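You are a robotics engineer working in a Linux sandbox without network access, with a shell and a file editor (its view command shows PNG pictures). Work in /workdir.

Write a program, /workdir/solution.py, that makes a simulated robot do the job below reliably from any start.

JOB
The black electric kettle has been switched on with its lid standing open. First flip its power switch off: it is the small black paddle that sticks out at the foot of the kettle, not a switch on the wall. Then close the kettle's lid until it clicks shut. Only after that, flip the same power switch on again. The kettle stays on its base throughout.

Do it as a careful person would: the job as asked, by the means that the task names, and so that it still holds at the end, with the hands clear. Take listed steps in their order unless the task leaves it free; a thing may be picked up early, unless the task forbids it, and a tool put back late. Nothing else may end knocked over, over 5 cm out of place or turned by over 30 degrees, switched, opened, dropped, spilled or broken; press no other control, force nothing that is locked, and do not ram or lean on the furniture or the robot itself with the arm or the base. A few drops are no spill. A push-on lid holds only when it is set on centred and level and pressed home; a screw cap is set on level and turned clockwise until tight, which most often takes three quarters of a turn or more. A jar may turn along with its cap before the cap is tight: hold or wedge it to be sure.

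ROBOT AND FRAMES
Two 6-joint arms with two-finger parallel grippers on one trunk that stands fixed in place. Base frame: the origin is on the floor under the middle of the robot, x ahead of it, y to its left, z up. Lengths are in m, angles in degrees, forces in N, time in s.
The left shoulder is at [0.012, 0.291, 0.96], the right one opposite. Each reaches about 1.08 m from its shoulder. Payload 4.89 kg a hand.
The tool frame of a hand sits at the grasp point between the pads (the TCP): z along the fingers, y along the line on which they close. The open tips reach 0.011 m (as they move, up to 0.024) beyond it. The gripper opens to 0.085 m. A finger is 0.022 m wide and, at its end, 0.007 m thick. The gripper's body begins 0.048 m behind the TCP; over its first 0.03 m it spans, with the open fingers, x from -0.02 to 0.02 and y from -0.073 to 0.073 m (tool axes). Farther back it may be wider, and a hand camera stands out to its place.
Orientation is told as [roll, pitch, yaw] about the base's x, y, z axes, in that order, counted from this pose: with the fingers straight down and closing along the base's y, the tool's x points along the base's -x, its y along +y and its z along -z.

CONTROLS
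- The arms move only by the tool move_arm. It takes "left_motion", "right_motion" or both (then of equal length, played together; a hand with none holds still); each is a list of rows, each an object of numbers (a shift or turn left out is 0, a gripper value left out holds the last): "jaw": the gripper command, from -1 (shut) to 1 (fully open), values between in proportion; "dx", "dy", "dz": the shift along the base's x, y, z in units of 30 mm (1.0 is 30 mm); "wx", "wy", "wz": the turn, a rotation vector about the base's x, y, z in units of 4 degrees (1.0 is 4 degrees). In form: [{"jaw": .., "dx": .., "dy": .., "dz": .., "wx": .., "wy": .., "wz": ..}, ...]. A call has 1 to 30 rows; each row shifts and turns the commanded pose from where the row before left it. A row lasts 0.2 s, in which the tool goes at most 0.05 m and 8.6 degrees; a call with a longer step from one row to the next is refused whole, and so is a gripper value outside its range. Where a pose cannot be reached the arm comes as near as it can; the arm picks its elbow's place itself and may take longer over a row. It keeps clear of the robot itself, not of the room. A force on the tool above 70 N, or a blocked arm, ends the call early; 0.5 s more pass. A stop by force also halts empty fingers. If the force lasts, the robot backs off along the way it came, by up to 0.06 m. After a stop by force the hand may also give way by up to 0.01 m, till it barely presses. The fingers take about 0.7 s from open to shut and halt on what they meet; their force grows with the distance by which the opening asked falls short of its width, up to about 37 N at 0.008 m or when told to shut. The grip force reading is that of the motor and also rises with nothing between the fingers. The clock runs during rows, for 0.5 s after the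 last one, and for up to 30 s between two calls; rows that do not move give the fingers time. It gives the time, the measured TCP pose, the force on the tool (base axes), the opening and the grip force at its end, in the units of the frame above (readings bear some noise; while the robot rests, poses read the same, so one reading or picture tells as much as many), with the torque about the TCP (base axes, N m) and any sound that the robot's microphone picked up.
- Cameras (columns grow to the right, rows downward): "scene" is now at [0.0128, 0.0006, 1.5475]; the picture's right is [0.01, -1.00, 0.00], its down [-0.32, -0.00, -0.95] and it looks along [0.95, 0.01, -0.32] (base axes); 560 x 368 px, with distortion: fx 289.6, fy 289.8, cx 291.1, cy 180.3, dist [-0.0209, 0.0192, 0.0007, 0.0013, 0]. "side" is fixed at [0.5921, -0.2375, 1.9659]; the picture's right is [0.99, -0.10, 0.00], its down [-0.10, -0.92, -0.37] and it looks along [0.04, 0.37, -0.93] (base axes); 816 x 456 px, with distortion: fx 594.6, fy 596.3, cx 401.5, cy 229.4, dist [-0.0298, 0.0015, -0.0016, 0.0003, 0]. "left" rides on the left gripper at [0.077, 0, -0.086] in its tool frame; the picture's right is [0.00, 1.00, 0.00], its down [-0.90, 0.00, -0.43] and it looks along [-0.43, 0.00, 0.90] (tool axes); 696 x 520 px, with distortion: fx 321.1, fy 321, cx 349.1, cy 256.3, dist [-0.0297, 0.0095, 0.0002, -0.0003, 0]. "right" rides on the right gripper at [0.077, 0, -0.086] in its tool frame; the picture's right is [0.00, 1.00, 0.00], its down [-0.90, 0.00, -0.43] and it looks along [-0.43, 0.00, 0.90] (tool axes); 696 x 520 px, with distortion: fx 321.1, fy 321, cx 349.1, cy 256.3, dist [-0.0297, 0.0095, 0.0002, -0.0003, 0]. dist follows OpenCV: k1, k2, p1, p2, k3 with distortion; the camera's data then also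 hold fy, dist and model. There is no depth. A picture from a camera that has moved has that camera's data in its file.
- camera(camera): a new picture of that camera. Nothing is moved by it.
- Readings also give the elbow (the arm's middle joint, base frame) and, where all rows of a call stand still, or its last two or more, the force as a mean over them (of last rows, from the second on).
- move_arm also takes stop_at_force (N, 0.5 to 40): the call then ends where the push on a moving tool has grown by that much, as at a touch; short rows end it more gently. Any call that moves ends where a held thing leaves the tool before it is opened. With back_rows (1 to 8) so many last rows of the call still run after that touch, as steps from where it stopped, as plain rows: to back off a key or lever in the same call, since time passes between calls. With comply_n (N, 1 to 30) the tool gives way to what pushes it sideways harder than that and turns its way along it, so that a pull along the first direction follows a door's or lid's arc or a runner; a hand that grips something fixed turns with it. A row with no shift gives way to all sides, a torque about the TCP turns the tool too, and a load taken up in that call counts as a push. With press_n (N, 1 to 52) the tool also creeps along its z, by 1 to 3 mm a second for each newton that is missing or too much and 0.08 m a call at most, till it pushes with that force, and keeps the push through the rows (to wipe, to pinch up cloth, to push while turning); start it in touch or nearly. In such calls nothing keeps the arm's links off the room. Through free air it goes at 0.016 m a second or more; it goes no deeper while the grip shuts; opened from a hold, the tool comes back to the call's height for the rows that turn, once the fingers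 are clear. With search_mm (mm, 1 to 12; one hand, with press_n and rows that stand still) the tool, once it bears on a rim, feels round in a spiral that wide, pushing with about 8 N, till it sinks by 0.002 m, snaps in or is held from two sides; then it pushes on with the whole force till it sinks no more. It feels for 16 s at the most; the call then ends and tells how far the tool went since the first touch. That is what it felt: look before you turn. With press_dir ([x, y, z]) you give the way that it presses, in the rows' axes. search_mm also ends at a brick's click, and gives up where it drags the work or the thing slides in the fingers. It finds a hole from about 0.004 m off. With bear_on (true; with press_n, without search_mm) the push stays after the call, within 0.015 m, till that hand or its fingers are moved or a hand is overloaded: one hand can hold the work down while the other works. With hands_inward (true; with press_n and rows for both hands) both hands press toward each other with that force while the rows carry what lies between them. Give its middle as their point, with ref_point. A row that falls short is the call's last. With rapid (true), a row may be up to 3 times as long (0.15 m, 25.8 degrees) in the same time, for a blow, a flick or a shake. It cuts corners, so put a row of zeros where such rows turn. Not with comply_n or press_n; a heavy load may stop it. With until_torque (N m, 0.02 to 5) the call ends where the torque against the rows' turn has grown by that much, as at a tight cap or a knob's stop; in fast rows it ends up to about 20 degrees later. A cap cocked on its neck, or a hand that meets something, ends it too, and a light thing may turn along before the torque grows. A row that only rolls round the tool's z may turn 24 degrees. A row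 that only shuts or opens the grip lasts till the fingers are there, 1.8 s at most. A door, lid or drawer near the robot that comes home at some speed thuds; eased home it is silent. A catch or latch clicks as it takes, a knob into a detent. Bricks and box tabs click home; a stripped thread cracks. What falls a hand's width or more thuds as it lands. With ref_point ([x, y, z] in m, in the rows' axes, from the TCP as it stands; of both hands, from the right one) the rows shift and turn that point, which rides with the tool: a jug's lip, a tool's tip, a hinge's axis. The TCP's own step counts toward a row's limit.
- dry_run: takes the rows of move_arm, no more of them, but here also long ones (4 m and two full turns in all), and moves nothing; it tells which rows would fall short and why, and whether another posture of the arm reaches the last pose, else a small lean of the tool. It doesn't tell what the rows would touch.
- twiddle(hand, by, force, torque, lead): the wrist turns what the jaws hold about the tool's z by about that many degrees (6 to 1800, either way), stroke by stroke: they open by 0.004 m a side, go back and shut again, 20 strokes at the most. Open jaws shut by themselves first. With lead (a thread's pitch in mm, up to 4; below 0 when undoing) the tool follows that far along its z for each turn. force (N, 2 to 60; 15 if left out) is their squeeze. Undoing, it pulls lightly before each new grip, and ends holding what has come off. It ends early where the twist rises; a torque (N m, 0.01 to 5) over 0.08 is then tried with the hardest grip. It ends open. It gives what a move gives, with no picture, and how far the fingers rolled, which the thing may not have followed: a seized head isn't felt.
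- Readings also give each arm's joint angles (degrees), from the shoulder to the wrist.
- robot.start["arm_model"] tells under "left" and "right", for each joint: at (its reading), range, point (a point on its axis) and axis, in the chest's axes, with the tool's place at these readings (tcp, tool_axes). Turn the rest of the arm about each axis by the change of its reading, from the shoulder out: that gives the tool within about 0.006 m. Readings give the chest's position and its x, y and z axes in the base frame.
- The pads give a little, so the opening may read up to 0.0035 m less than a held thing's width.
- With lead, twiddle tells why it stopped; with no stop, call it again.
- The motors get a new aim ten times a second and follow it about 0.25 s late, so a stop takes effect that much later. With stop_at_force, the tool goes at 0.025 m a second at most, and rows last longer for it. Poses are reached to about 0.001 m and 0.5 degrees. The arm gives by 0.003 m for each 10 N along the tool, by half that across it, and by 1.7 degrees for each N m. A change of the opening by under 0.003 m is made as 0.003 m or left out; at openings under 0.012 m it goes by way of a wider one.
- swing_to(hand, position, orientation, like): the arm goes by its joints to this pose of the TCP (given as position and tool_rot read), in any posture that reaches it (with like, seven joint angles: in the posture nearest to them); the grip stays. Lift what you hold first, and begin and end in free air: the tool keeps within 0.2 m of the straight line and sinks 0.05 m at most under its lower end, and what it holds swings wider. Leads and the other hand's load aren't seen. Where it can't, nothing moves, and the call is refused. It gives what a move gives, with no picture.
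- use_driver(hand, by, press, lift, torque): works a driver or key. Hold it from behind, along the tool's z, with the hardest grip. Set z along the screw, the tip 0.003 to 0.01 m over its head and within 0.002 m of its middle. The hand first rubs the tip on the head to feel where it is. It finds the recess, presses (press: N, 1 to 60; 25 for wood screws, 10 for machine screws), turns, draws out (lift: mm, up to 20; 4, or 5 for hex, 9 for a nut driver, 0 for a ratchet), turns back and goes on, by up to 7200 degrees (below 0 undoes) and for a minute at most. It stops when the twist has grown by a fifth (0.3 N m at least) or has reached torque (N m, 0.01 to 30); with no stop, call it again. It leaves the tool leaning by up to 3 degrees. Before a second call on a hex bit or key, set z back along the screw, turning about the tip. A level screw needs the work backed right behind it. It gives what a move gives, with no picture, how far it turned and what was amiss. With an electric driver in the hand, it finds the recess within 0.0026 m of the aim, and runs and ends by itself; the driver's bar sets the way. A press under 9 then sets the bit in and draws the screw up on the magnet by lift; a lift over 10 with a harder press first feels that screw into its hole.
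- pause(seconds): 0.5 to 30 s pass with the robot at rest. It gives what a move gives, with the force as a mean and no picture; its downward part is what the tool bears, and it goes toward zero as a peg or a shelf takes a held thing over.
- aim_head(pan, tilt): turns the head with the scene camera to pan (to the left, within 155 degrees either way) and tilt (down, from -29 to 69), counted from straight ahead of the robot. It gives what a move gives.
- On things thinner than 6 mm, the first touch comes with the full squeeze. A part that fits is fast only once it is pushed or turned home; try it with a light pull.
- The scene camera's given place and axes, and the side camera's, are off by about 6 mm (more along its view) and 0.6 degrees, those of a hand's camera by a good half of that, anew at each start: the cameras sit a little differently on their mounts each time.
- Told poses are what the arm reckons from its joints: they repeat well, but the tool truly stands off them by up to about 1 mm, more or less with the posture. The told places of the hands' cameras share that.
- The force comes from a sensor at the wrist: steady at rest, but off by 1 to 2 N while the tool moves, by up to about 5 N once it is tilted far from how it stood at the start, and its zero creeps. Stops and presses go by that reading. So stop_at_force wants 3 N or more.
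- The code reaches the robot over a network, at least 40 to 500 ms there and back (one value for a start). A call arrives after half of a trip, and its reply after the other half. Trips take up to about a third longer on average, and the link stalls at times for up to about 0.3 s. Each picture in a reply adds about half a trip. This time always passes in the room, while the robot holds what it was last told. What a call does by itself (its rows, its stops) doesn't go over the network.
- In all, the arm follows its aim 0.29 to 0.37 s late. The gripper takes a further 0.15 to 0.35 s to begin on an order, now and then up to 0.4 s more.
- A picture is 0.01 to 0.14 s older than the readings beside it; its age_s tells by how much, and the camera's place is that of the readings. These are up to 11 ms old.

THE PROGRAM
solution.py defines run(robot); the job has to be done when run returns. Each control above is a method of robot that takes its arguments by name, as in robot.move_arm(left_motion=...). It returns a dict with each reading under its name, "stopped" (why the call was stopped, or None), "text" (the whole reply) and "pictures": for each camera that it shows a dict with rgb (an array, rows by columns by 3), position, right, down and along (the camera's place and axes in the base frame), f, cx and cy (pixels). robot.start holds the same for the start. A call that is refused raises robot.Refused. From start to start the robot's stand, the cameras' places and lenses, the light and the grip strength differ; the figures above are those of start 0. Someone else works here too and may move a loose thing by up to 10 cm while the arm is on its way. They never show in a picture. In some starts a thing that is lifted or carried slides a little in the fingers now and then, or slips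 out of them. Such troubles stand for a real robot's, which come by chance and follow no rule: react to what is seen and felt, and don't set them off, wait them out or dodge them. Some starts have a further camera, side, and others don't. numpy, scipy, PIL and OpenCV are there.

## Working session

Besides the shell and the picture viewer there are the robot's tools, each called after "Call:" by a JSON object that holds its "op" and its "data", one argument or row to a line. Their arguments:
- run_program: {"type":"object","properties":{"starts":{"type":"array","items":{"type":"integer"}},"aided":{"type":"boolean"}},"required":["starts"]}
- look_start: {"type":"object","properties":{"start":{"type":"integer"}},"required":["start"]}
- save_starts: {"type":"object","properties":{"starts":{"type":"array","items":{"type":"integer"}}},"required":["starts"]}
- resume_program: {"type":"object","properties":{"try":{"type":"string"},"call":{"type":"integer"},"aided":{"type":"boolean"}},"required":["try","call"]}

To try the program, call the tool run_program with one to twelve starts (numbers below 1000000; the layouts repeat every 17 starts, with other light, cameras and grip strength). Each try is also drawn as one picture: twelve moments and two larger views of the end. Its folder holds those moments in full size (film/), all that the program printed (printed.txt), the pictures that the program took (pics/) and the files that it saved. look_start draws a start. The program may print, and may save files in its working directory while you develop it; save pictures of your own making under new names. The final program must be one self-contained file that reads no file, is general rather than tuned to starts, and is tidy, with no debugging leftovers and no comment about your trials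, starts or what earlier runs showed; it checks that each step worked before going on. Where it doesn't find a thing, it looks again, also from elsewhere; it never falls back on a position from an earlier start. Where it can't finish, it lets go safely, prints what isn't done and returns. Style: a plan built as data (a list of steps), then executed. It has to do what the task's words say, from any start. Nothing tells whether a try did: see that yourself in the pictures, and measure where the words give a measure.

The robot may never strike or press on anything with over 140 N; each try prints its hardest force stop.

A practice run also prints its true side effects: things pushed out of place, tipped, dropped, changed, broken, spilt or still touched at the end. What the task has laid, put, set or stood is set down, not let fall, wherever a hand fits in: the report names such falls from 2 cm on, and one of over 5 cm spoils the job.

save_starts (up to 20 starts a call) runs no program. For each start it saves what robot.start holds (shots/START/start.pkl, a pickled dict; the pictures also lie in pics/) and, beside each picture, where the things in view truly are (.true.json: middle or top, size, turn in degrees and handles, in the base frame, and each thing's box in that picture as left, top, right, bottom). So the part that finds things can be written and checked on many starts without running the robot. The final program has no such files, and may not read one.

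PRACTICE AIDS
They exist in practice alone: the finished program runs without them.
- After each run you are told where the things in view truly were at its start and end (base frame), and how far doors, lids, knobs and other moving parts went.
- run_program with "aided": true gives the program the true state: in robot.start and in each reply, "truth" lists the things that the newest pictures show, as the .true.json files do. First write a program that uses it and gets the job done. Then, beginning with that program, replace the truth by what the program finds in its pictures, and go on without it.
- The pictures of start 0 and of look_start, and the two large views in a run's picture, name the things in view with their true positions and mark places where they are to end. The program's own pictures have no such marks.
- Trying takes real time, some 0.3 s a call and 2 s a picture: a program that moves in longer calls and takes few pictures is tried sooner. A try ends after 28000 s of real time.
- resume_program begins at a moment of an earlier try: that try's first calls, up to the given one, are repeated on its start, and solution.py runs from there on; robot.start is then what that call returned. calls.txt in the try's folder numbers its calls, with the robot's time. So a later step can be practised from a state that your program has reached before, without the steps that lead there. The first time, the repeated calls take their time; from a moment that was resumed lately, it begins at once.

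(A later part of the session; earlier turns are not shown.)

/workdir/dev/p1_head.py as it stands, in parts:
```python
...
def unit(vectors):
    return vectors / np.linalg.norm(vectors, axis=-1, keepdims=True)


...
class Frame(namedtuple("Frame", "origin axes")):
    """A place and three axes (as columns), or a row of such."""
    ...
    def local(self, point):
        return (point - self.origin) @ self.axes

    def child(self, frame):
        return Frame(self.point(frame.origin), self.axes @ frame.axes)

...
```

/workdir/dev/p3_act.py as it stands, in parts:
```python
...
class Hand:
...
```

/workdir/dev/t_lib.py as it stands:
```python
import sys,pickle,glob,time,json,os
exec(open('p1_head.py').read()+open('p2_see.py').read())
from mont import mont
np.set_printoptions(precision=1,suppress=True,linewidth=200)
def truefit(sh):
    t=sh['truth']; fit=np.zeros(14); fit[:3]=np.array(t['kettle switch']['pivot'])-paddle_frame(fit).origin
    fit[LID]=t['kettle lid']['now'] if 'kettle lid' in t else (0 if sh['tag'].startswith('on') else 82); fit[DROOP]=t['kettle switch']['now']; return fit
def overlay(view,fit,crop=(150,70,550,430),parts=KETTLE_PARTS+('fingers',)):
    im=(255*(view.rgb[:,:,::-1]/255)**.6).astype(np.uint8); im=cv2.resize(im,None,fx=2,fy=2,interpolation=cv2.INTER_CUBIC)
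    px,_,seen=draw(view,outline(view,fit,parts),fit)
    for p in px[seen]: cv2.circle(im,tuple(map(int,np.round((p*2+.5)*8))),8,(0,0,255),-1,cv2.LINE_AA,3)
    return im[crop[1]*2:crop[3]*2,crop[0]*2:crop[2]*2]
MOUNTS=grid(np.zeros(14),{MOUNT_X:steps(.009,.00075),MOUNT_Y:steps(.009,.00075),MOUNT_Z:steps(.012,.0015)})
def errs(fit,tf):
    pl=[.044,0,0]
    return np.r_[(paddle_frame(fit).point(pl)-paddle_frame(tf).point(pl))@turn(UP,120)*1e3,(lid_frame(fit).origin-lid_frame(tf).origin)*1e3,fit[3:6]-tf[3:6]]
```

View /workdir/runs/014_start0/film.png

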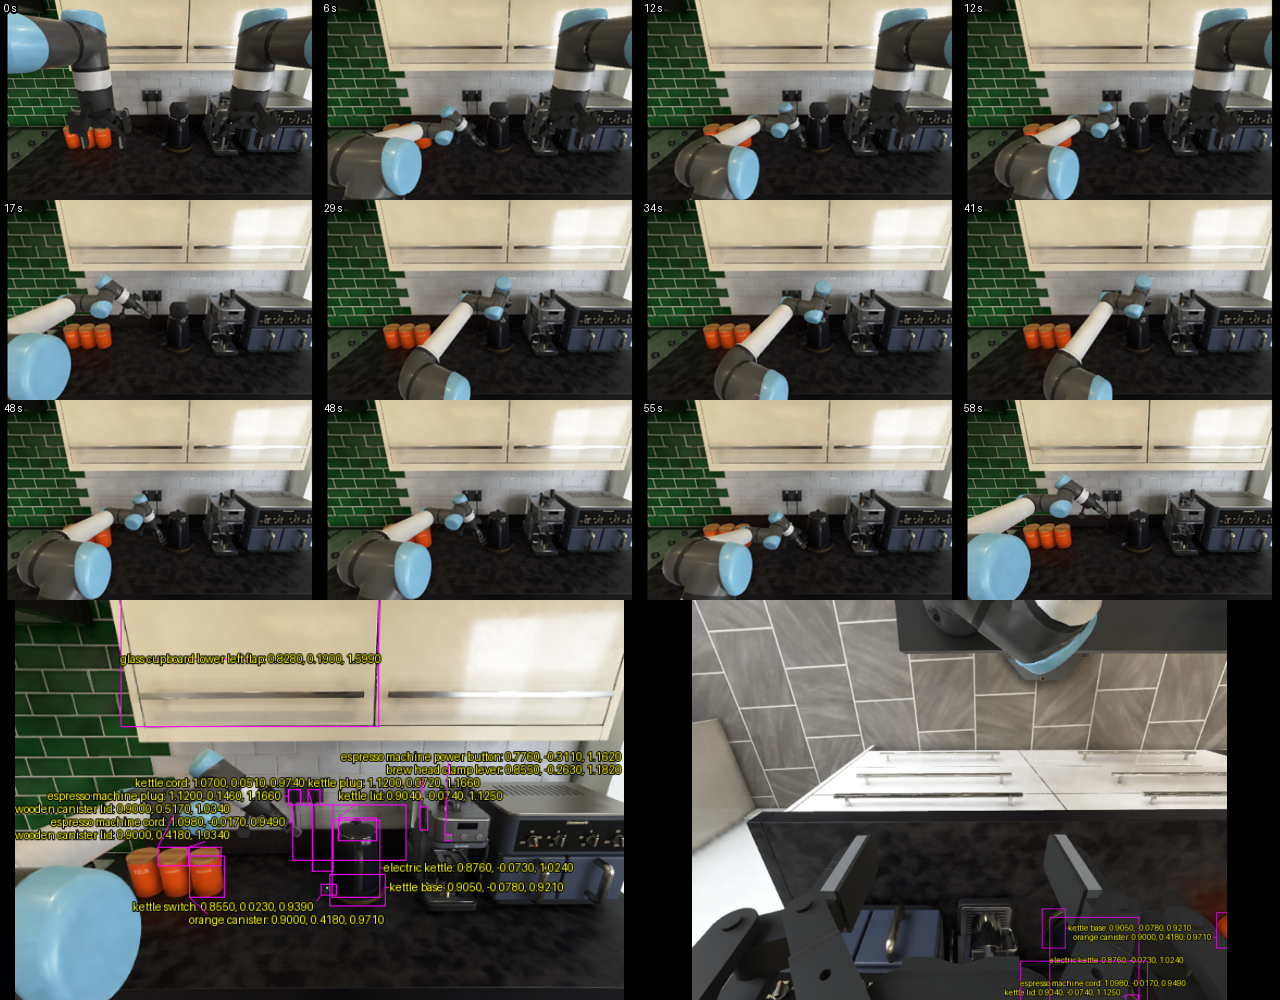

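Call:
{"op": "run_program", "data": {
  "starts": [1,2,3,4,5,6],
  "aided": true
}}

```text
start 1: the program ran to its end; ended at 783 s after 59 calls; force stops 0; side effects: none; picture: runs/015_start1/film.png
truly, at the start (base frame, m): kettle switch middle [0.754, 0.024, 0.94], turned to 14.0 degrees (shut 0.0, open 14.0); kettle lid middle [0.753, -0.074, 1.183], turned to 81.9 degrees (shut 0.0, open 82.0); espresso machine power button middle [0.676, -0.311, 1.162], slid to -0.0 (shut 0.0, open 0.003); espresso machine single shot button middle [0.676, -0.353, 1.162], slid to -0.0 (shut 0.0, open 0.003); espresso machine double shot button middle [0.676, -0.395, 1.162], slid to -0.0 (shut 0.0, open 0.003)
truly, at the end (base frame, m): kettle switch middle [0.756, 0.024, 0.939], turned to 14.0 degrees (shut 0.0, open 14.0); kettle lid middle [0.804, -0.074, 1.125], turned to -0.0 degrees (shut 0.0, open 82.0); electric kettle middle [0.777, -0.073, 1.024], turned 179.0 degrees; espresso machine plug middle [1.02, 0.146, 1.166], turned -90.0 degrees; kettle plug middle [1.02, 0.072, 1.166], turned -90.0 degrees; kettle socket switch middle [1.029, 0.072, 1.204], turned to 14.0 degrees (shut 0.0, open 14.0); wooden canister lid middle [0.8, 0.418, 1.034], turned -90.0 degrees; kettle cord middle [0.97, 0.051, 0.974]; kettle base middle [0.805, -0.078, 0.921], turned 90.0 degrees; orange canister middle [0.8, 0.418, 0.971], turned -76.0 degrees; brew head clamp lever middle [0.755, -0.263, 1.182], turned to 0.0 degrees (shut 0.0, open 80.0); espresso machine cord middle [0.998, -0.017, 0.949]; espresso machine double shot button middle [0.676, -0.395, 1.162], slid to -0.0 (shut 0.0, open 0.003); glass cupboard lower left flap middle [0.728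, 0.19, 1.599], turned to 0.0 degrees (shut 0.0, open 88.0); espresso machine single shot button middle [0.676, -0.353, 1.162], slid to -0.0 (shut 0.0, open 0.003); espresso machine power button middle [0.676, -0.311, 1.162], slid to -0.0 (shut 0.0, open 0.003)
truly, parts that move: kettle switch turns from 0 (shut) to 14 (open) degrees: 14 at the start, -0 to 14 on the way, 14 at the end; kettle lid turns from 0 (shut) to 82 (open) degrees: 81.9 at the start, -0 to 81.9 on the way, -0 at the end; espresso machine power button slides from 0 (shut) to 3 (open) mm: -0 at the start, -0 to -0 on the way, -0 at the end; espresso machine single shot button slides from 0 (shut) to 3 (open) mm: -0 at the start, -0 to -0 on the way, -0 at the end; espresso machine double shot button slides from 0 (shut) to 3 (open) mm: -0 at the start, -0 to -0 on the way, -0 at the end; brew head clamp lever turns from 0 (shut) to 80 (open) degrees: 0 at the start, 0 to 0 on the way, 0 at the end; glass cupboard lower left flap turns from 0 (shut) to 88 (open) degrees: 0 at the start, 0 to 0 on the way, 0 at the end; kettle socket switch turns from 0 (shut) to 14 (open) degrees: 14 at the start, 14 to 14 on the way, 14 at the end
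Trying to switch the kettle off: the picture doesn't show the kettle where it was.
Done: the kettle was switched off, its lid clicked shut, and it is switched on again.

start 2: the program ran to its end; ended at 69 s after 32 calls; force stops 0; side effects: none; picture: runs/015_start2/film.png
truly, at the start (base frame, m): kettle switch middle [0.804, 0.024, 0.94], turned to 14.0 degrees (shut 0.0, open 14.0); kettle lid middle [0.803, -0.074, 1.183], turned to 81.9 degrees (shut 0.0, open 82.0); espresso machine power button middle [0.726, -0.311, 1.162], slid to -0.0 (shut 0.0, open 0.003)
truly, at the end (base frame, m): kettle switch middle [0.805, 0.023, 0.939], turned to 14.0 degrees (shut 0.0, open 14.0); kettle lid middle [0.854, -0.074, 1.125], turned to -0.0 degrees (shut 0.0, open 82.0); electric kettle middle [0.826, -0.073, 1.024], turned 179.0 degrees; espresso machine plug middle [1.07, 0.146, 1.166], turned -90.0 degrees; kettle plug middle [1.07, 0.072, 1.166], turned -90.0 degrees; espresso machine socket switch middle [1.079, 0.146, 1.204], turned to 14.0 degrees (shut 0.0, open 14.0); kettle socket switch middle [1.079, 0.072, 1.204], turned to 14.0 degrees (shut 0.0, open 14.0); wooden canister lid middle [0.85, 0.418, 1.034], turned -90.0 degrees; kettle cord middle [1.02, 0.051, 0.974]; kettle base middle [0.855, -0.078, 0.921], turned 90.0 degrees; orange canister middle [0.85, 0.418, 0.971], turned -76.0 degrees; brew head clamp lever middle [0.805, -0.263, 1.182], turned to 0.0 degrees (shut 0.0, open 80.0); espresso machine cord middle [1.048, -0.017, 0.949]; glass cupboard lower left flap middle [0.778, 0.19, 1.599], turned to 0.0 degrees (shut 0.0, open 88.0); espresso machine power button middle [0.726, -0.311, 1.162], slid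 to -0.0 (shut 0.0, open 0.003); wooden canister lid middle [0.85, 0.517, 1.034], turned -90.0 degrees
truly, parts that move: kettle switch turns from 0 (shut) to 14 (open) degrees: 14 at the start, 0 to 14 on the way, 14 at the end; kettle lid turns from 0 (shut) to 82 (open) degrees: 81.9 at the start, -0 to 81.9 on the way, -0 at the end; espresso machine power button slides from 0 (shut) to 3 (open) mm: -0 at the start, -0 to -0 on the way, -0 at the end; brew head clamp lever turns from 0 (shut) to 80 (open) degrees: 0 at the start, 0 to 0 on the way, 0 at the end; glass cupboard lower left flap turns from 0 (shut) to 88 (open) degrees: 0 at the start, 0 to 0 on the way, 0 at the end; kettle socket switch turns from 0 (shut) to 14 (open) degrees: 14 at the start, 14 to 14 on the way, 14 at the end; espresso machine socket switch turns from 0 (shut) to 14 (open) degrees: 14 at the start, 14 to 14 on the way, 14 at the end; pan top drawer slides from 0 (shut) to 445 (open) mm: 0 at the start, 0 to 0 on the way, 0 at the end
Done: the kettle was switched off, its lid clicked shut, and it is switched on again.

start 3: the program ran to its end; ended at 686 s after 55 calls; force stops 0; side effects: none; picture: runs/015_start3/film.png
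truly, at the start (base frame, m): kettle switch middle [0.854, 0.024, 0.94], turned to 14.0 degrees (shut 0.0, open 14.0); kettle lid middle [0.853, -0.074, 1.183], turned to 81.9 degrees (shut 0.0, open 82.0)
truly, at the end (base frame, m): kettle switch middle [0.856, 0.023, 0.939], turned to 14.0 degrees (shut 0.0, open 14.0); kettle lid middle [0.904, -0.074, 1.125], turned to -0.0 degrees (shut 0.0, open 82.0); electric kettle middle [0.877, -0.073, 1.024], turned 179.0 degrees; espresso machine plug middle [1.12, 0.146, 1.166], turned -90.0 degrees; kettle plug middle [1.12, 0.072, 1.166], turned -90.0 degrees; kettle socket switch middle [1.129, 0.072, 1.204], turned to 14.0 degrees (shut 0.0, open 14.0); wooden canister lid middle [0.9, 0.418, 1.034], turned -90.0 degrees; kettle cord middle [1.07, 0.051, 0.974]; kettle base middle [0.905, -0.078, 0.921], turned 90.0 degrees; orange canister middle [0.9, 0.418, 0.971], turned -76.0 degrees; brew head clamp lever middle [0.855, -0.263, 1.182], turned to 0.0 degrees (shut 0.0, open 80.0); espresso machine cord middle [1.098, -0.017, 0.949]; glass cupboard lower left flap middle [0.828, 0.19, 1.599], turned to 0.0 degrees (shut 0.0, open 88.0); wooden canister lid middle [0.9, 0.517, 1.034], turned -90.0 degrees; espresso machine power button middle [0.776, -0.311, 1.162], slid to -0.0 (shut 0.0, open 0.003)
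truly, parts that move: kettle switch turns from 0 (shut) to 14 (open) degrees: 14 at the start, 0 to 14 on the way, 14 at the end; kettle lid turns from 0 (shut) to 82 (open) degrees: 81.9 at the start, -0 to 81.9 on the way, -0 at the end; brew head clamp lever turns from 0 (shut) to 80 (open) degrees: 0 at the start, 0 to 0 on the way, 0 at the end; espresso machine power button slides from 0 (shut) to 3 (open) mm: -0 at the start, -0 to -0 on the way, -0 at the end; glass cupboard lower left flap turns from 0 (shut) to 88 (open) degrees: 0 at the start, 0 to 0 on the way, 0 at the end; kettle socket switch turns from 0 (shut) to 14 (open) degrees: 14 at the start, 14 to 14 on the way, 14 at the end; pan top drawer slides from 0 (shut) to 445 (open) mm: 0 at the start, 0 to 0 on the way, 0 at the end; brew head seal slides from 0 (shut) to 12 (open) mm: 0 at the start, 0 to 0 on the way, 0 at the end
Trying to switch the kettle off: the picture doesn't show the kettle where it was.
Done: the kettle was switched off, its lid clicked shut, and it is switched on again.

start 4: the program ran to its end; ended at 59 s after 29 calls; force stops 0; side effects: none; picture: runs/015_start4/film.png
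truly, at the start (base frame, m): kettle switch middle [0.754, 0.024, 0.94], turned to 14.0 degrees (shut 0.0, open 14.0); kettle lid middle [0.753, -0.074, 1.183], turned to 81.9 degrees (shut 0.0, open 82.0); espresso machine power button middle [0.676, -0.311, 1.162], slid to -0.0 (shut 0.0, open 0.003); espresso machine single shot button middle [0.676, -0.353, 1.162], slid to -0.0 (shut 0.0, open 0.003); espresso machine double shot button middle [0.676, -0.395, 1.162], slid to -0.0 (shut 0.0, open 0.003); glass cupboard lower left flap middle [0.728, 0.19, 1.599], turned to 0.0 degrees (shut 0.0, open 88.0); brew head clamp lever middle [0.755, -0.263, 1.182], turned to 0.0 degrees (shut 0.0, open 80.0)
truly, at the end (base frame, m): kettle switch middle [0.755, 0.023, 0.939], turned to 14.0 degrees (shut 0.0, open 14.0); kettle lid middle [0.804, -0.075, 1.125], turned to -0.0 degrees (shut 0.0, open 82.0); electric kettle middle [0.777, -0.073, 1.024], turned 179.0 degrees; espresso machine plug middle [1.02, 0.146, 1.166], turned -90.0 degrees; kettle plug middle [1.02, 0.072, 1.166], turned -90.0 degrees; espresso machine socket switch middle [1.029, 0.146, 1.204], turned to 14.0 degrees (shut 0.0, open 14.0); kettle socket switch middle [1.029, 0.072, 1.204], turned to 14.0 degrees (shut 0.0, open 14.0); wooden canister lid middle [0.8, 0.418, 1.034], turned -90.0 degrees; kettle cord middle [0.97, 0.051, 0.974]; kettle base middle [0.805, -0.078, 0.921], turned 90.0 degrees; orange canister middle [0.8, 0.418, 0.971], turned -76.0 degrees; brew head clamp lever middle [0.755, -0.263, 1.182], turned to 0.0 degrees (shut 0.0, open 80.0); espresso machine cord middle [0.998, -0.017, 0.949]; espresso machine double shot button middle [0.676, -0.395, 1.162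], slid to -0.0 (shut 0.0, open 0.003); glass cupboard lower left flap middle [0.728, 0.19, 1.599], turned to 0.0 degrees (shut 0.0, open 88.0); espresso machine single shot button middle [0.676, -0.353, 1.162], slid to -0.0 (shut 0.0, open 0.003)
truly, parts that move: kettle switch turns from 0 (shut) to 14 (open) degrees: 14 at the start, -0 to 14 on the way, 14 at the end; kettle lid turns from 0 (shut) to 82 (open) degrees: 81.9 at the start, -0 to 81.9 on the way, -0 at the end; espresso machine power button slides from 0 (shut) to 3 (open) mm: -0 at the start, -0 to -0 on the way, -0 at the end; espresso machine single shot button slides from 0 (shut) to 3 (open) mm: -0 at the start, -0 to -0 on the way, -0 at the end; espresso machine double shot button slides from 0 (shut) to 3 (open) mm: -0 at the start, -0 to -0 on the way, -0 at the end; glass cupboard lower left flap turns from 0 (shut) to 88 (open) degrees: 0 at the start, 0 to 0 on the way, 0 at the end; brew head clamp lever turns from 0 (shut) to 80 (open) degrees: 0 at the start, 0 to 0 on the way, 0 at the end; kettle socket switch turns from 0 (shut) to 14 (open) degrees: 14 at the start, 14 to 14 on the way, 14 at the end
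Done: the kettle was switched off, its lid clicked shut, and it is switched on again.

start 5: the program ran to its end; ended at 62 s after 31 calls; force stops 0; side effects: none; picture: runs/015_start5/film.png
truly, at the start (base frame, m): kettle switch middle [0.804, 0.024, 0.94], turned to 14.0 degrees (shut 0.0, open 14.0); kettle lid middle [0.803, -0.074, 1.183], turned to 81.9 degrees (shut 0.0, open 82.0); espresso machine power button middle [0.726, -0.311, 1.162], slid to -0.0 (shut 0.0, open 0.003); espresso machine single shot button middle [0.726, -0.353, 1.162], slid to -0.0 (shut 0.0, open 0.003)
truly, at the end (base frame, m): kettle switch middle [0.806, 0.024, 0.939], turned to 14.0 degrees (shut 0.0, open 14.0); kettle lid middle [0.854, -0.074, 1.125], turned to -0.0 degrees (shut 0.0, open 82.0); electric kettle middle [0.827, -0.072, 1.024], turned 179.0 degrees; espresso machine plug middle [1.07, 0.146, 1.166], turned -90.0 degrees; kettle plug middle [1.07, 0.072, 1.166], turned -90.0 degrees; kettle socket switch middle [1.079, 0.072, 1.204], turned to 14.0 degrees (shut 0.0, open 14.0); wooden canister lid middle [0.85, 0.418, 1.034], turned -90.0 degrees; kettle cord middle [1.02, 0.051, 0.974]; kettle base middle [0.855, -0.078, 0.921], turned 90.0 degrees; orange canister middle [0.85, 0.418, 0.971], turned -76.0 degrees; brew head clamp lever middle [0.805, -0.263, 1.182], turned to 0.0 degrees (shut 0.0, open 80.0); espresso machine cord middle [1.048, -0.017, 0.949]; glass cupboard lower left flap middle [0.778, 0.19, 1.599], turned to 0.0 degrees (shut 0.0, open 88.0); wooden canister lid middle [0.85, 0.517, 1.034], turned -90.0 degrees; espresso machine power button middle [0.726, -0.311, 1.162], slid to -0.0 (shut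 0.0, open 0.003)
truly, parts that move: kettle switch turns from 0 (shut) to 14 (open) degrees: 14 at the start, 0 to 14 on the way, 14 at the end; kettle lid turns from 0 (shut) to 82 (open) degrees: 81.9 at the start, -0 to 81.9 on the way, -0 at the end; espresso machine power button slides from 0 (shut) to 3 (open) mm: -0 at the start, -0 to -0 on the way, -0 at the end; espresso machine single shot button slides from 0 (shut) to 3 (open) mm: -0 at the start, -0 to -0 on the way, -0 at the end; brew head clamp lever turns from 0 (shut) to 80 (open) degrees: 0 at the start, 0 to 0 on the way, 0 at the end; glass cupboard lower left flap turns from 0 (shut) to 88 (open) degrees: 0 at the start, 0 to 0 on the way, 0 at the end; kettle socket switch turns from 0 (shut) to 14 (open) degrees: 14 at the start, 14 to 14 on the way, 14 at the end; pan top drawer slides from 0 (shut) to 445 (open) mm: 0 at the start, 0 to 0 on the way, 0 at the end
Done: the kettle was switched off, its lid clicked shut, and it is switched on again.

start 6: the program ran to its end; ended at 66 s after 29 calls; force stops 0; side effects: none; picture: runs/015_start6/film.png
truly, at the start (base frame, m): kettle switch middle [0.854, 0.024, 0.94], turned to 14.0 degrees (shut 0.0, open 14.0); kettle lid middle [0.853, -0.074, 1.183], turned to 81.9 degrees (shut 0.0, open 82.0)
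truly, at the end (base frame, m): kettle switch middle [0.855, 0.023, 0.939], turned to 14.0 degrees (shut 0.0, open 14.0); kettle lid middle [0.904, -0.074, 1.125], turned to -0.0 degrees (shut 0.0, open 82.0); electric kettle middle [0.877, -0.073, 1.024], turned 179.0 degrees; espresso machine plug middle [1.12, 0.146, 1.166], turned -90.0 degrees; kettle plug middle [1.12, 0.072, 1.166], turned -90.0 degrees; espresso machine socket switch middle [1.129, 0.146, 1.204], turned to 14.0 degrees (shut 0.0, open 14.0); kettle socket switch middle [1.129, 0.072, 1.204], turned to 14.0 degrees (shut 0.0, open 14.0); wooden canister lid middle [0.9, 0.418, 1.034], turned -90.0 degrees; kettle base middle [0.905, -0.078, 0.921], turned 90.0 degrees; kettle cord middle [1.07, 0.051, 0.974]; brew head clamp lever middle [0.855, -0.263, 1.182], turned to 0.0 degrees (shut 0.0, open 80.0); orange canister middle [0.9, 0.418, 0.971], turned -76.0 degrees; espresso machine cord middle [1.098, -0.017, 0.949]; glass cupboard lower left flap middle [0.828, 0.19, 1.599], turned to 0.0 degrees (shut 0.0, open 88.0); espresso machine power button middle [0.776, -0.311, 1.162], slid to -0.0 (shut 0.0, open 0.003); wooden canister lid middle [0.9, 0.517, 1.034], turned -90.0 degrees
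truly, parts that move: kettle switch turns from 0 (shut) to 14 (open) degrees: 14 at the start, 0 to 14 on the way, 14 at the end; kettle lid turns from 0 (shut) to 82 (open) degrees: 81.9 at the start, -0 to 81.9 on the way, -0 at the end; brew head clamp lever turns from 0 (shut) to 80 (open) degrees: 0 at the start, 0 to 0 on the way, 0 at the end; espresso machine power button slides from 0 (shut) to 3 (open) mm: -0 at the start, -0 to -0 on the way, -0 at the end; glass cupboard lower left flap turns from 0 (shut) to 88 (open) degrees: 0 at the start, 0 to 0 on the way, 0 at the end; kettle socket switch turns from 0 (shut) to 14 (open) degrees: 14 at the start, 14 to 14 on the way, 14 at the end; espresso machine socket switch turns from 0 (shut) to 14 (open) degrees: 14 at the start, 14 to 14 on the way, 14 at the end; pan top drawer slides from 0 (shut) to 445 (open) mm: 0 at the start, 0 to 0 on the way, 0 at the end
Done: the kettle was switched off, its lid clicked shut, and it is switched on again.
```

```bash
cd /workdir; for s in 1 2 3 4 5 6; do echo "== $s"; grep -E "FIT|click" runs/015_start$s/log.txt | cut -c1-190; done
```

```text
== 1
   FIT sup 0.84 pad 0.91 lid 0.92 yaw -1.5 lid 82.0 droop 14.2 pivot err [-3.2 -0.7  1.6] true sw 14.0 hinge err [ 1.2 -2.3  1.6] true lid 81.9
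   FIT sup 0.77 pad 0.84 lid 0.00 yaw -1.3 lid 82.0 droop 14.0 pivot err [-1.2 -0.3  0.2] true sw 14.0 hinge err [ 0.2 -0.8  0.2] true lid 81.9
13.9 move_arm rows 3 {'stop_at_force': 15} [0.7517, 0.032, 0.9585] F [-0.2, 0.9, -2.9] w 0.0255 None ['heard: click']
   FIT sup 0.62 pad 0.86 lid 0.64 yaw -1.3 lid 81.7 droop -1.1 pivot err [ 0.5 -0.1  0.7] true sw 0.0 hinge err [-0.9 -0.3  0.7] true lid 81.8
   FIT sup 0.82 pad 0.89 lid 0.92 yaw -1.8 lid 81.0 droop 0.9 pivot err [-2.3 -1.7  1.8] true sw 0.0 hinge err [ 1.4 -1.7  1.8] true lid 81.8
   FIT sup 0.76 pad 0.89 lid 0.00 yaw -1.9 lid 81.0 droop -2.2 pivot err [ 0.2 -1.3  0.1] true sw 0.0 hinge err [-0.3  0.2  0.1] true lid 81.8
   FIT sup 0.66 pad 0.95 lid 0.67 yaw -1.9 lid 81.2 droop -0.9 pivot err [ 0.2 -1.3  0.3] true sw 0.0 hinge err [-0.4  0.3  0.3] true lid 81.8
   FIT sup 0.76 pad 0.77 lid 0.90 yaw -1.4 lid 81.4 droop -0.0 pivot err [ 1.4 -1.5  0.8] true sw 0.0 hinge err [-0.3  1.2  0.8] true lid 81.8
54.5 move_arm rows 3 {} [0.8023, -0.073, 1.1555] F [0.9, 0.0, 11.6] w 0.0492 None ['heard: click']
   FIT sup 0.80 pad 0.86 lid 0.68 yaw -1.1 lid 1.6 droop 0.6 pivot err [ 1.4 -2.   1.4] true sw 0.0 hinge err [0.5 1.2 1.4] true lid -0.0
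   FIT sup 0.75 pad 0.77 lid 0.00 yaw -0.8 lid 1.6 droop 0.3 pivot err [ 1.6 -1.4  0.8] true sw 0.0 hinge err [0.2 1.  0.8] true lid -0.0
778.9 move_arm rows 3 {'stop_at_force': 15} [0.7511, 0.0343, 0.9468] F [0.7, -1.4, -1.7] w 0.0255 None ['heard: click']
   FIT sup 0.68 pad 0.77 lid 0.62 yaw -0.8 lid -0.7 droop 14.7 pivot err [ 1.7 -1.4  1. ] true sw 14.0 hinge err [0.2 1.  1. ] true lid -0.0
== 2
   FIT sup 0.87 pad 0.95 lid 0.95 yaw -1.1 lid 82.9 droop 14.2 pivot err [-1.9 -0.4 -0.8] true sw 14.0 hinge err [ 0.8 -1.4 -0.8] true lid 81.9
   FIT sup 0.88 pad 0.86 lid 0.00 yaw -1.1 lid 82.9 droop 13.8 pivot err [-1.8  0.5 -0.7] true sw 14.0 hinge err [ 0.  -1.8 -0.7] true lid 81.9
14.6 move_arm rows 3 {'stop_at_force': 15} [0.8008, 0.0312, 0.9574] F [0.4, 0.9, -0.8] w 0.0257 None ['heard: click']
   FIT sup 0.69 pad 0.98 lid 0.54 yaw -1.0 lid 82.4 droop -2.4 pivot err [-0.3  1.5 -0.5] true sw 0.0 hinge err [-1.5 -1.1 -0.5] true lid 81.8
   FIT sup 0.86 pad 0.84 lid 0.93 yaw -0.9 lid 81.0 droop -0.6 pivot err [ 0.4  1.4 -0.4] true sw 0.0 hinge err [-1.7 -0.5 -0.4] true lid 81.8
48.4 move_arm rows 3 {} [0.8511, -0.0735, 1.1537] F [4.0, -0.8, 18.2] w 0.0497 None ['heard: click']
   FIT sup 0.84 pad 0.91 lid 0.65 yaw -1.1 lid 1.6 droop -0.0 pivot err [ 0.9 -0.2 -0.7] true sw 0.0 hinge err [-0.7 -0.1 -0.7] true lid -0.0
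   FIT sup 0.82 pad 0.86 lid 0.00 yaw -1.2 lid 1.6 droop -0.5 pivot err [ 0.9 -0.3 -0.7] true sw 0.0 hinge err [-0.9 -0.  -0.7] true lid -0.0
65.3 move_arm rows 3 {'stop_at_force': 15} [0.7998, 0.0336, 0.9462] F [-0.9, 0.8, 0.2] w 0.0259 None ['heard: click']
   FIT sup 0.77 pad 0.84 lid 0.71 yaw -1.4 lid 0.2 droop 12.6 pivot err [ 1.4  0.4 -0.6] true sw 14.0 hinge err [-1.9  0.2 -0.6] true lid -0.0
== 3
   FIT sup 0.86 pad 0.95 lid 0.90 yaw -0.8 lid 82.9 droop 14.4 pivot err [-2.3 -1.1 -0.8] true sw 14.0 hinge err [ 1.9 -1.6 -0.8] true lid 81.9
   FIT sup 0.75 pad 0.52 lid 0.00 yaw -1.3 lid 82.9 droop 14.4 pivot err [-2.4 -0.1 -0.7] true sw 14.0 hinge err [ 0.6 -1.9 -0.7] true lid 81.9
   FIT sup 0.83 pad 1.00 lid 0.86 yaw -0.5 lid 83.1 droop 14.5 pivot err [-2.4 -1.2 -0.6] true sw 14.0 hinge err [ 2.4 -1.8 -0.6] true lid 81.9
   FIT sup 0.86 pad 0.84 lid 0.00 yaw -0.9 lid 83.1 droop 14.0 pivot err [-1.4  0.  -0.4] true sw 14.0 hinge err [ 0.4 -1.3 -0.4] true lid 81.9
22.6 move_arm rows 3 {'stop_at_force': 15} [0.8504, 0.0318, 0.9577] F [-2.9, 1.2, 1.2] w 0.0255 None ['heard: click']
   FIT sup 0.65 pad 0.73 lid 0.61 yaw -0.9 lid 82.0 droop -0.6 pivot err [0.5 0.3 0.1] true sw 0.0 hinge err [-0.7 -0.8  0.1] true lid 81.8
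   FIT sup 0.82 pad 0.82 lid 0.85 yaw -0.6 lid 81.5 droop -0.7 pivot err [ 1.  -0.1  0.2] true sw 0.0 hinge err [-0.4 -0.3  0.2] true lid 81.8
51.7 move_arm rows 3 {} [0.9028, -0.0739, 1.1549] F [2.4, 0.3, 10.5] w 0.0493 None ['heard: click']
   FIT sup 0.85 pad 0.82 lid 0.74 yaw -0.6 lid 1.6 droop 0.0 pivot err [ 1.1 -0.5  0.7] true sw 0.0 hinge err [-0.1  0.   0.7] true lid -0.0
   FIT sup 0.80 pad 0.82 lid 0.00 yaw -0.7 lid 1.6 droop -0.2 pivot err [ 1.1 -0.5  0.3] true sw 0.0 hinge err [-0.1  0.   0.3] true lid -0.0
682.3 move_arm rows 3 {'stop_at_force': 15} [0.8503, 0.033, 0.9476] F [-1.9, -2.9, 0.6] w 0.0261 None ['heard: click']
   FIT sup 0.70 pad 0.73 lid 0.64 yaw -0.8 lid -0.1 droop 14.0 pivot err [ 1.3 -0.4  0.3] true sw 14.0 hinge err [-0.4  0.1  0.3] true lid -0.0
== 4
   FIT sup 0.85 pad 1.00 lid 0.85 yaw -0.7 lid 81.5 droop 14.8 pivot err [-4.5 -0.8 -0.7] true sw 14.0 hinge err [ 2.9 -3.7 -0.7] true lid 81.9
   FIT sup 0.89 pad 0.91 lid 0.00 yaw -1.0 lid 81.5 droop 14.1 pivot err [-2.   0.8 -1.3] true sw 14.0 hinge err [ 0.  -2.1 -1.3] true lid 81.9
13.6 move_arm rows 3 {'stop_at_force': 15} [0.7503, 0.031, 0.957] F [-3.2, 3.1, 1.2] w 0.0257 None ['heard: click']
   FIT sup 0.74 pad 0.93 lid 0.64 yaw -1.2 lid 81.8 droop -2.6 pivot err [-0.   1.1 -0.7] true sw 0.0 hinge err [-1.5 -1.5 -0.7] true lid 81.8
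   FIT sup 0.86 pad 0.84 lid 0.92 yaw -1.0 lid 81.0 droop -0.5 pivot err [ 1.   1.  -0.2] true sw 0.0 hinge err [-1.8 -0.6 -0.2] true lid 81.8
40.7 move_arm rows 3 {} [0.8009, -0.0739, 1.1545] F [-0.7, 0.0, 12.6] w 0.0496 None ['heard: click']
   FIT sup 0.88 pad 0.84 lid 0.83 yaw -1.0 lid 1.9 droop -0.5 pivot err [ 0.7 -0.4 -0.4] true sw 0.0 hinge err [-1.4 -0.2 -0.4] true lid -0.0
   FIT sup 0.83 pad 0.86 lid 0.00 yaw -0.9 lid 1.9 droop -0.2 pivot err [ 0.9  0.1 -0.6] true sw 0.0 hinge err [-1.8 -0.4 -0.6] true lid -0.0
56.2 move_arm rows 3 {'stop_at_force': 15} [0.7494, 0.0329, 0.9462] F [1.3, 0.8, 2.1] w 0.026 None ['heard: click']
   FIT sup 0.82 pad 0.95 lid 0.75 yaw -1.0 lid -0.0 droop 8.5 pivot err [ 1.  -0.2 -0.2] true sw 14.0 hinge err [-1.7 -0.1 -0.2] true lid -0.0
== 5
   FIT sup 0.84 pad 0.93 lid 0.93 yaw -0.9 lid 82.7 droop 14.8 pivot err [-1.5 -0.8 -1.6] true sw 14.0 hinge err [ 1.1 -1.  -1.6] true lid 81.9
   FIT sup 0.77 pad 0.57 lid 0.00 yaw -1.2 lid 82.7 droop 17.3 pivot err [-2.1 -0.5 -0.6] true sw 14.0 hinge err [ 0.9 -1.5 -0.6] true lid 81.9
13.6 move_arm rows 3 {'stop_at_force': 15} [0.8021, 0.0318, 0.9545] F [0.1, 0.3, -1.3] w 0.0256 None ['heard: click']
   FIT sup 0.71 pad 0.95 lid 0.54 yaw -1.2 lid 82.3 droop -2.4 pivot err [-0.5  0.7 -0.3] true sw 0.0 hinge err [ 0.  -1.7 -0.3] true lid 81.9
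   FIT sup 0.89 pad 0.89 lid 0.94 yaw -1.4 lid 81.1 droop -0.2 pivot err [0.7 0.7 0. ] true sw 0.0 hinge err [-0.8 -0.5  0. ] true lid 81.9
44.2 move_arm rows 3 {} [0.8516, -0.0742, 1.1547] F [1.0, -1.3, 15.8] w 0.0496 None ['heard: click']
   FIT sup 0.80 pad 0.80 lid 0.60 yaw -1.5 lid 1.2 droop 0.5 pivot err [ 0.3 -0.3 -0.6] true sw 0.0 hinge err [-0.8 -0.3 -0.6] true lid -0.0
   FIT sup 0.75 pad 0.70 lid 0.00 yaw -1.7 lid 1.2 droop -0.8 pivot err [ 0.1  0.4 -0.7] true sw 0.0 hinge err [-1.6 -0.8 -0.7] true lid -0.0
58.9 move_arm rows 3 {'stop_at_force': 15} [0.801, 0.0332, 0.9466] F [2.3, -1.9, 3.3] w 0.0256 None ['heard: click']
   FIT sup 0.75 pad 0.80 lid 0.71 yaw -1.8 lid -0.0 droop 13.0 pivot err [ 0.5  0.4 -0.3] true sw 14.0 hinge err [-1.8 -0.4 -0.3] true lid -0.0
== 6
   FIT sup 0.81 pad 0.91 lid 0.86 yaw 0.3 lid 81.5 droop 14.5 pivot err [-1.1 -2.  -0.7] true sw 14.0 hinge err [ 3.3 -0.6 -0.7] true lid 81.9
   FIT sup 0.88 pad 0.91 lid 0.00 yaw -0.3 lid 81.5 droop 14.3 pivot err [-0.5 -0.4 -0.9] true sw 14.0 hinge err [ 1.  -0.6 -0.9] true lid 81.9
14.3 move_arm rows 3 {'stop_at_force': 15} [0.8498, 0.0322, 0.9574] F [0.4, -0.2, 0.9] w 0.0256 None ['heard: click']
   FIT sup 0.73 pad 0.91 lid 0.57 yaw -0.3 lid 81.6 droop -2.7 pivot err [-0.1 -0.4 -0.6] true sw 0.0 hinge err [-0.2 -0.3 -0.6] true lid 81.8
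   FIT sup 0.89 pad 0.82 lid 0.96 yaw -0.3 lid 81.5 droop 0.1 pivot err [-0.  -0.3 -0.7] true sw 0.0 hinge err [-0.4 -0.2 -0.7] true lid 81.8
44.3 move_arm rows 3 {} [0.9022, -0.0722, 1.1539] F [4.7, -1.7, 8.4] w 0.0493 None ['heard: click']
   FIT sup 0.83 pad 0.84 lid 0.76 yaw -0.2 lid 1.7 droop 0.2 pivot err [ 0.2 -0.3 -0.9] true sw 0.0 hinge err [-0.3 -0.1 -0.9] true lid -0.0
   FIT sup 0.82 pad 0.86 lid 0.00 yaw -0.2 lid 1.7 droop -0.4 pivot err [ 0.2 -0.6 -0.8] true sw 0.0 hinge err [-0.1  0.1 -0.8] true lid -0.0
61.6 move_arm rows 3 {'stop_at_force': 15} [0.8496, 0.0336, 0.9459] F [1.9, -2.9, 0.3] w 0.0259 None ['heard: click']
   FIT sup 0.78 pad 0.86 lid 0.74 yaw -0.7 lid 0.5 droop 13.5 pivot err [ 1.8  0.2 -0.4] true sw 14.0 hinge err [-1.2  0.3 -0.4] true lid -0.0
```

```bash
cd /workdir/dev; cat mont.py; cat > t_run.py <<'EOF'
from t_lib import *
exec(open('p3_act.py').read())
def load(run):
    out=[]
    for sh in pickle.load(open(f'../runs/{run}/shots.pkl','rb')):
        if sh['cam']!='left': continue
        p=sh['pic']; ax=np.array([p['right'],p['down'],p['along']],float)
        # tool pose from the camera's told pose
        z=unit(np.array([-0.43,0,0.903]))
        camt=np.array([[0,1,0],np.cross(z,[0,1,0]),z])
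        out.append(sh)
    return out
EOF
python - <<'EOF'
import pickle
s=pickle.load(open('/workdir/runs/015_start3/shots.pkl','rb'))
print(len(s), s[0].keys(), s[0]['pic'].keys(), s[0]['pos'], s[0]['rot'], s[0]['pic']['position'], s[0]['pic'].get('age_s'))
EOF
cat /workdir/runs/015_start3/log.txt | head -20
```

```text
import sys,cv2,numpy as np
def mont(files,out,cols=2,gamma=1.,crop=None,scale=1):
    ims=[]
    for f in files:
        im=cv2.imread(f) if isinstance(f,str) else f
        if crop: im=im[crop[1]:crop[3],crop[0]:crop[2]]
        im=(255*(im/255.)**gamma).astype(np.uint8)
        if scale!=1: im=cv2.resize(im,None,fx=scale,fy=scale,interpolation=cv2.INTER_CUBIC if scale>1 else cv2.INTER_AREA)
        ims.append(im)
    h=max(i.shape[0] for i in ims); w=max(i.shape[1] for i in ims)
    W=np.zeros((h*((len(ims)+cols-1)//cols),w*cols,3),np.uint8)
    for k,i in enumerate(ims): W[(k//cols)*h:(k//cols)*h+i.shape[0],(k%cols)*w:(k%cols)*w+i.shape[1]]=i
    cv2.imwrite(out,W)
if __name__=='__main__':
    mont(sys.argv[5:],sys.argv[1],int(sys.argv[2]),float(sys.argv[3]),None,float(sys.argv[4]))
9 dict_keys(['pic', 'cam', 'pos', 'rot', 'truth', 'clock']) dict_keys(['position', 'right', 'down', 'along', 'f', 'cx', 'cy', 'fy', 'dist', 'model', 'age_s', 'rgb']) None None [0.529  0.1271 1.2247] 0.037
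2.5 move_arm rows 8 {} [0.6383, 0.0918, 1.2193] F [-0.2, -0.3, 0.5] w 0.0853 None []
None camera rows 0 {'camera': 'left'} None F None w None None []
   FIT sup 0.86 pad 0.95 lid 0.90 yaw -0.8 lid 82.9 droop 14.4 pivot err [-2.3 -1.1 -0.8] true sw 14.0 hinge err [ 1.9 -1.6 -0.8] true lid 81.9
6.3 move_arm rows 12 {} [0.8351, 0.0615, 0.9937] F [-0.3, 0.2, 0.3] w 0.0853 None []
None camera rows 0 {'camera': 'left'} None F None w None None []
   FIT sup 0.75 pad 0.52 lid 0.00 yaw -1.3 lid 82.9 droop 14.4 pivot err [-2.4 -0.1 -0.7] true sw 14.0 hinge err [ 0.6 -1.9 -0.7] true lid 81.9
9.4 move_arm rows 7 {} [0.8019, 0.1202, 1.1891] F [-0.5, -0.2, -0.4] w 0.0853 None []
11.7 move_arm rows 7 {} [0.6441, 0.0888, 1.2157] F [0.7, -0.1, 0.2] w 0.0853 None []
None camera rows 0 {'camera': 'left'} None F None w None None []
   FIT sup 0.83 pad 1.00 lid 0.86 yaw -0.5 lid 83.1 droop 14.5 pivot err [-2.4 -1.2 -0.6] true sw 14.0 hinge err [ 2.4 -1.8 -0.6] true lid 81.9
15.4 move_arm rows 12 {} [0.8344, 0.0617, 0.9946] F [-0.8, 0.5, 0.7] w 0.0847 None []
None camera rows 0 {'camera': 'left'} None F None w None None []
   FIT sup 0.86 pad 0.84 lid 0.00 yaw -0.9 lid 83.1 droop 14.0 pivot err [-1.4  0.  -0.4] true sw 14.0 hinge err [ 0.4 -1.3 -0.4] true lid 81.9
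19.3 move_arm rows 3 {'stop_at_force': 5} [0.8499, 0.0323, 0.9468] F [-0.6, 0.5, 0.6] w 0.0487 None []
21.2 move_arm rows 1 {} [0.8497, 0.0322, 0.9469] F [-1.8, -0.1, 0.9] w 0.0255 None []
22.6 move_arm rows 3 {'stop_at_force': 15} [0.8504, 0.0318, 0.9577] F [-2.9, 1.2, 1.2] w 0.0255 None ['heard: click']
25.9 move_arm rows 9 {} [0.802, 0.1191, 1.1884] F [-0.6, 0.1, -0.3] w 0.0847 None []
None camera rows 0 {'camera': 'left'} None F None w None None []
   FIT sup 0.65 pad 0.73 lid 0.61 yaw -0.9 lid 82.0 droop -0.6 pivot err [0.5 0.3 0.1] true sw 0.0 hinge err [-0.7 -0.8  0.1] true lid 81.8
28.6 move_arm rows 7 {} [0.8019, 0.1193, 1.1886] F [-0.9, 0.5, 0.2] w 0.0847 None []
```

```bash
cd /workdir/dev; cat > t_run.py <<'EOF'
from t_lib import *
exec(open('p3_act.py').read())
import re
def cam_frame(p): return Frame(np.array(p['position'],float),np.array([p['right'],p['down'],p['along']],float).T)
def load(run):
    n=int(run.split('start')[1]); st=pickle.load(open(f'../shots/{n}/start.pkl','rb'))
    class R: start=st
    tool=Hand(R,'left').pose; c=cam_frame(st['pictures']['left'])
    tic=Frame(c.local(tool.origin),c.axes.T@tool.axes)
    lines=open(f'../runs/{run}/log.txt').read().splitlines(); told=[]; last=None
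    for l in lines:
        m=re.search(r'\} \[([^\]]*)\]',l)
        if m: last=np.array(eval(m.group(1)))
        if "camera': 'left" in l: told.append(last)
    out=[]
    for sh,t in zip([s for s in pickle.load(open(f'../runs/{run}/shots.pkl','rb')) if s['cam']=='left'],told):
        sh['tool']=cam_frame(sh['pic']).child(tic); sh['told']=t; sh['tag']=''; out.append(sh)
    return out
if __name__=='__main__':
    for run in ['014_start0']+[f'015_start{k}' for k in range(1,7)]:
        print(run,[(np.round((s['tool'].origin-s['told'])*1e3,1).tolist(),s['pic']['age_s']) for s in load(run)])
EOF
python t_run.py
```

```text
014_start0 [([-1.0, 0.1, 0.2], 0.025), ([-0.8, 0.6, 0.4], 0.031), ([-0.6, 0.6, -0.0], 0.047), ([-0.7, 0.1, 0.2], 0.045), ([-0.7, 0.2, -0.0], 0.048), ([-0.6, 0.7, 0.4], 0.046), ([-0.8, 0.9, -0.1], 0.032)]
015_start1 [([-0.2, 0.5, -0.5], 0.035), ([0.2, 0.6, -0.6], 0.032), ([0.0, 0.4, -1.0], 0.049), ([-0.4, -0.3, -0.7], 0.055), ([-0.1, 0.8, -0.1], 0.037), ([-0.0, 0.0, -1.9], 0.045), ([0.3, 0.1, -0.6], 0.043), ([-0.0, 0.2, -0.7], 0.032), ([-0.0, 0.6, -0.6], 0.047), ([-0.1, 0.5, -1.2], 0.05)]
015_start2 [([-0.1, -0.2, -0.5], 0.034), ([0.3, 0.2, 0.0], 0.046), ([-0.0, 0.5, 0.0], 0.016), ([-0.3, -0.1, -0.2], 0.036), ([-0.2, -0.5, 0.0], 0.044), ([0.0, 0.0, 0.2], 0.023), ([-0.4, 0.7, -0.3], 0.03)]
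015_start3 [([-0.4, 0.1, -0.7], 0.037), ([-0.1, 0.7, -0.5], 0.027), ([-0.2, 0.2, -0.8], 0.029), ([0.0, 0.9, -0.3], 0.042), ([-0.4, 0.9, -0.9], 0.019), ([-0.3, -0.2, -0.3], 0.027), ([-0.1, -0.2, -0.9], 0.031), ([-0.1, 0.5, -0.3], 0.03), ([0.1, 1.1, -0.4], 0.023)]
015_start4 [([-0.4, -0.3, 0.1], 0.113), ([-0.8, 0.2, 0.3], 0.109), ([-0.9, 0.1, -0.3], 0.099), ([-0.4, -0.0, -0.1], 0.083), ([-0.2, -0.4, 0.2], 0.114), ([-1.0, -0.4, -0.2], 0.096), ([-1.0, 0.6, -0.0], 0.082)]
015_start5 [([-0.7, -0.1, -0.2], 0.046), ([-0.4, 0.1, 0.4], 0.046), ([-0.4, 0.4, 0.0], 0.031), ([-0.7, 0.1, -0.0], 0.035), ([-0.9, -0.2, 0.3], 0.028), ([-0.3, -0.4, 0.6], 0.039), ([-0.1, 0.7, -0.1], 0.023)]
015_start6 [([-0.0, -0.1, -0.1], 0.024), ([0.3, -0.1, -0.1], 0.048), ([0.1, 0.0, -0.8], 0.046), ([-0.3, -0.2, 0.3], 0.042), ([-0.2, -0.2, -0.3], 0.031), ([0.5, 0.0, 0.1], 0.022), ([0.2, -0.1, -0.3], 0.043)]
```

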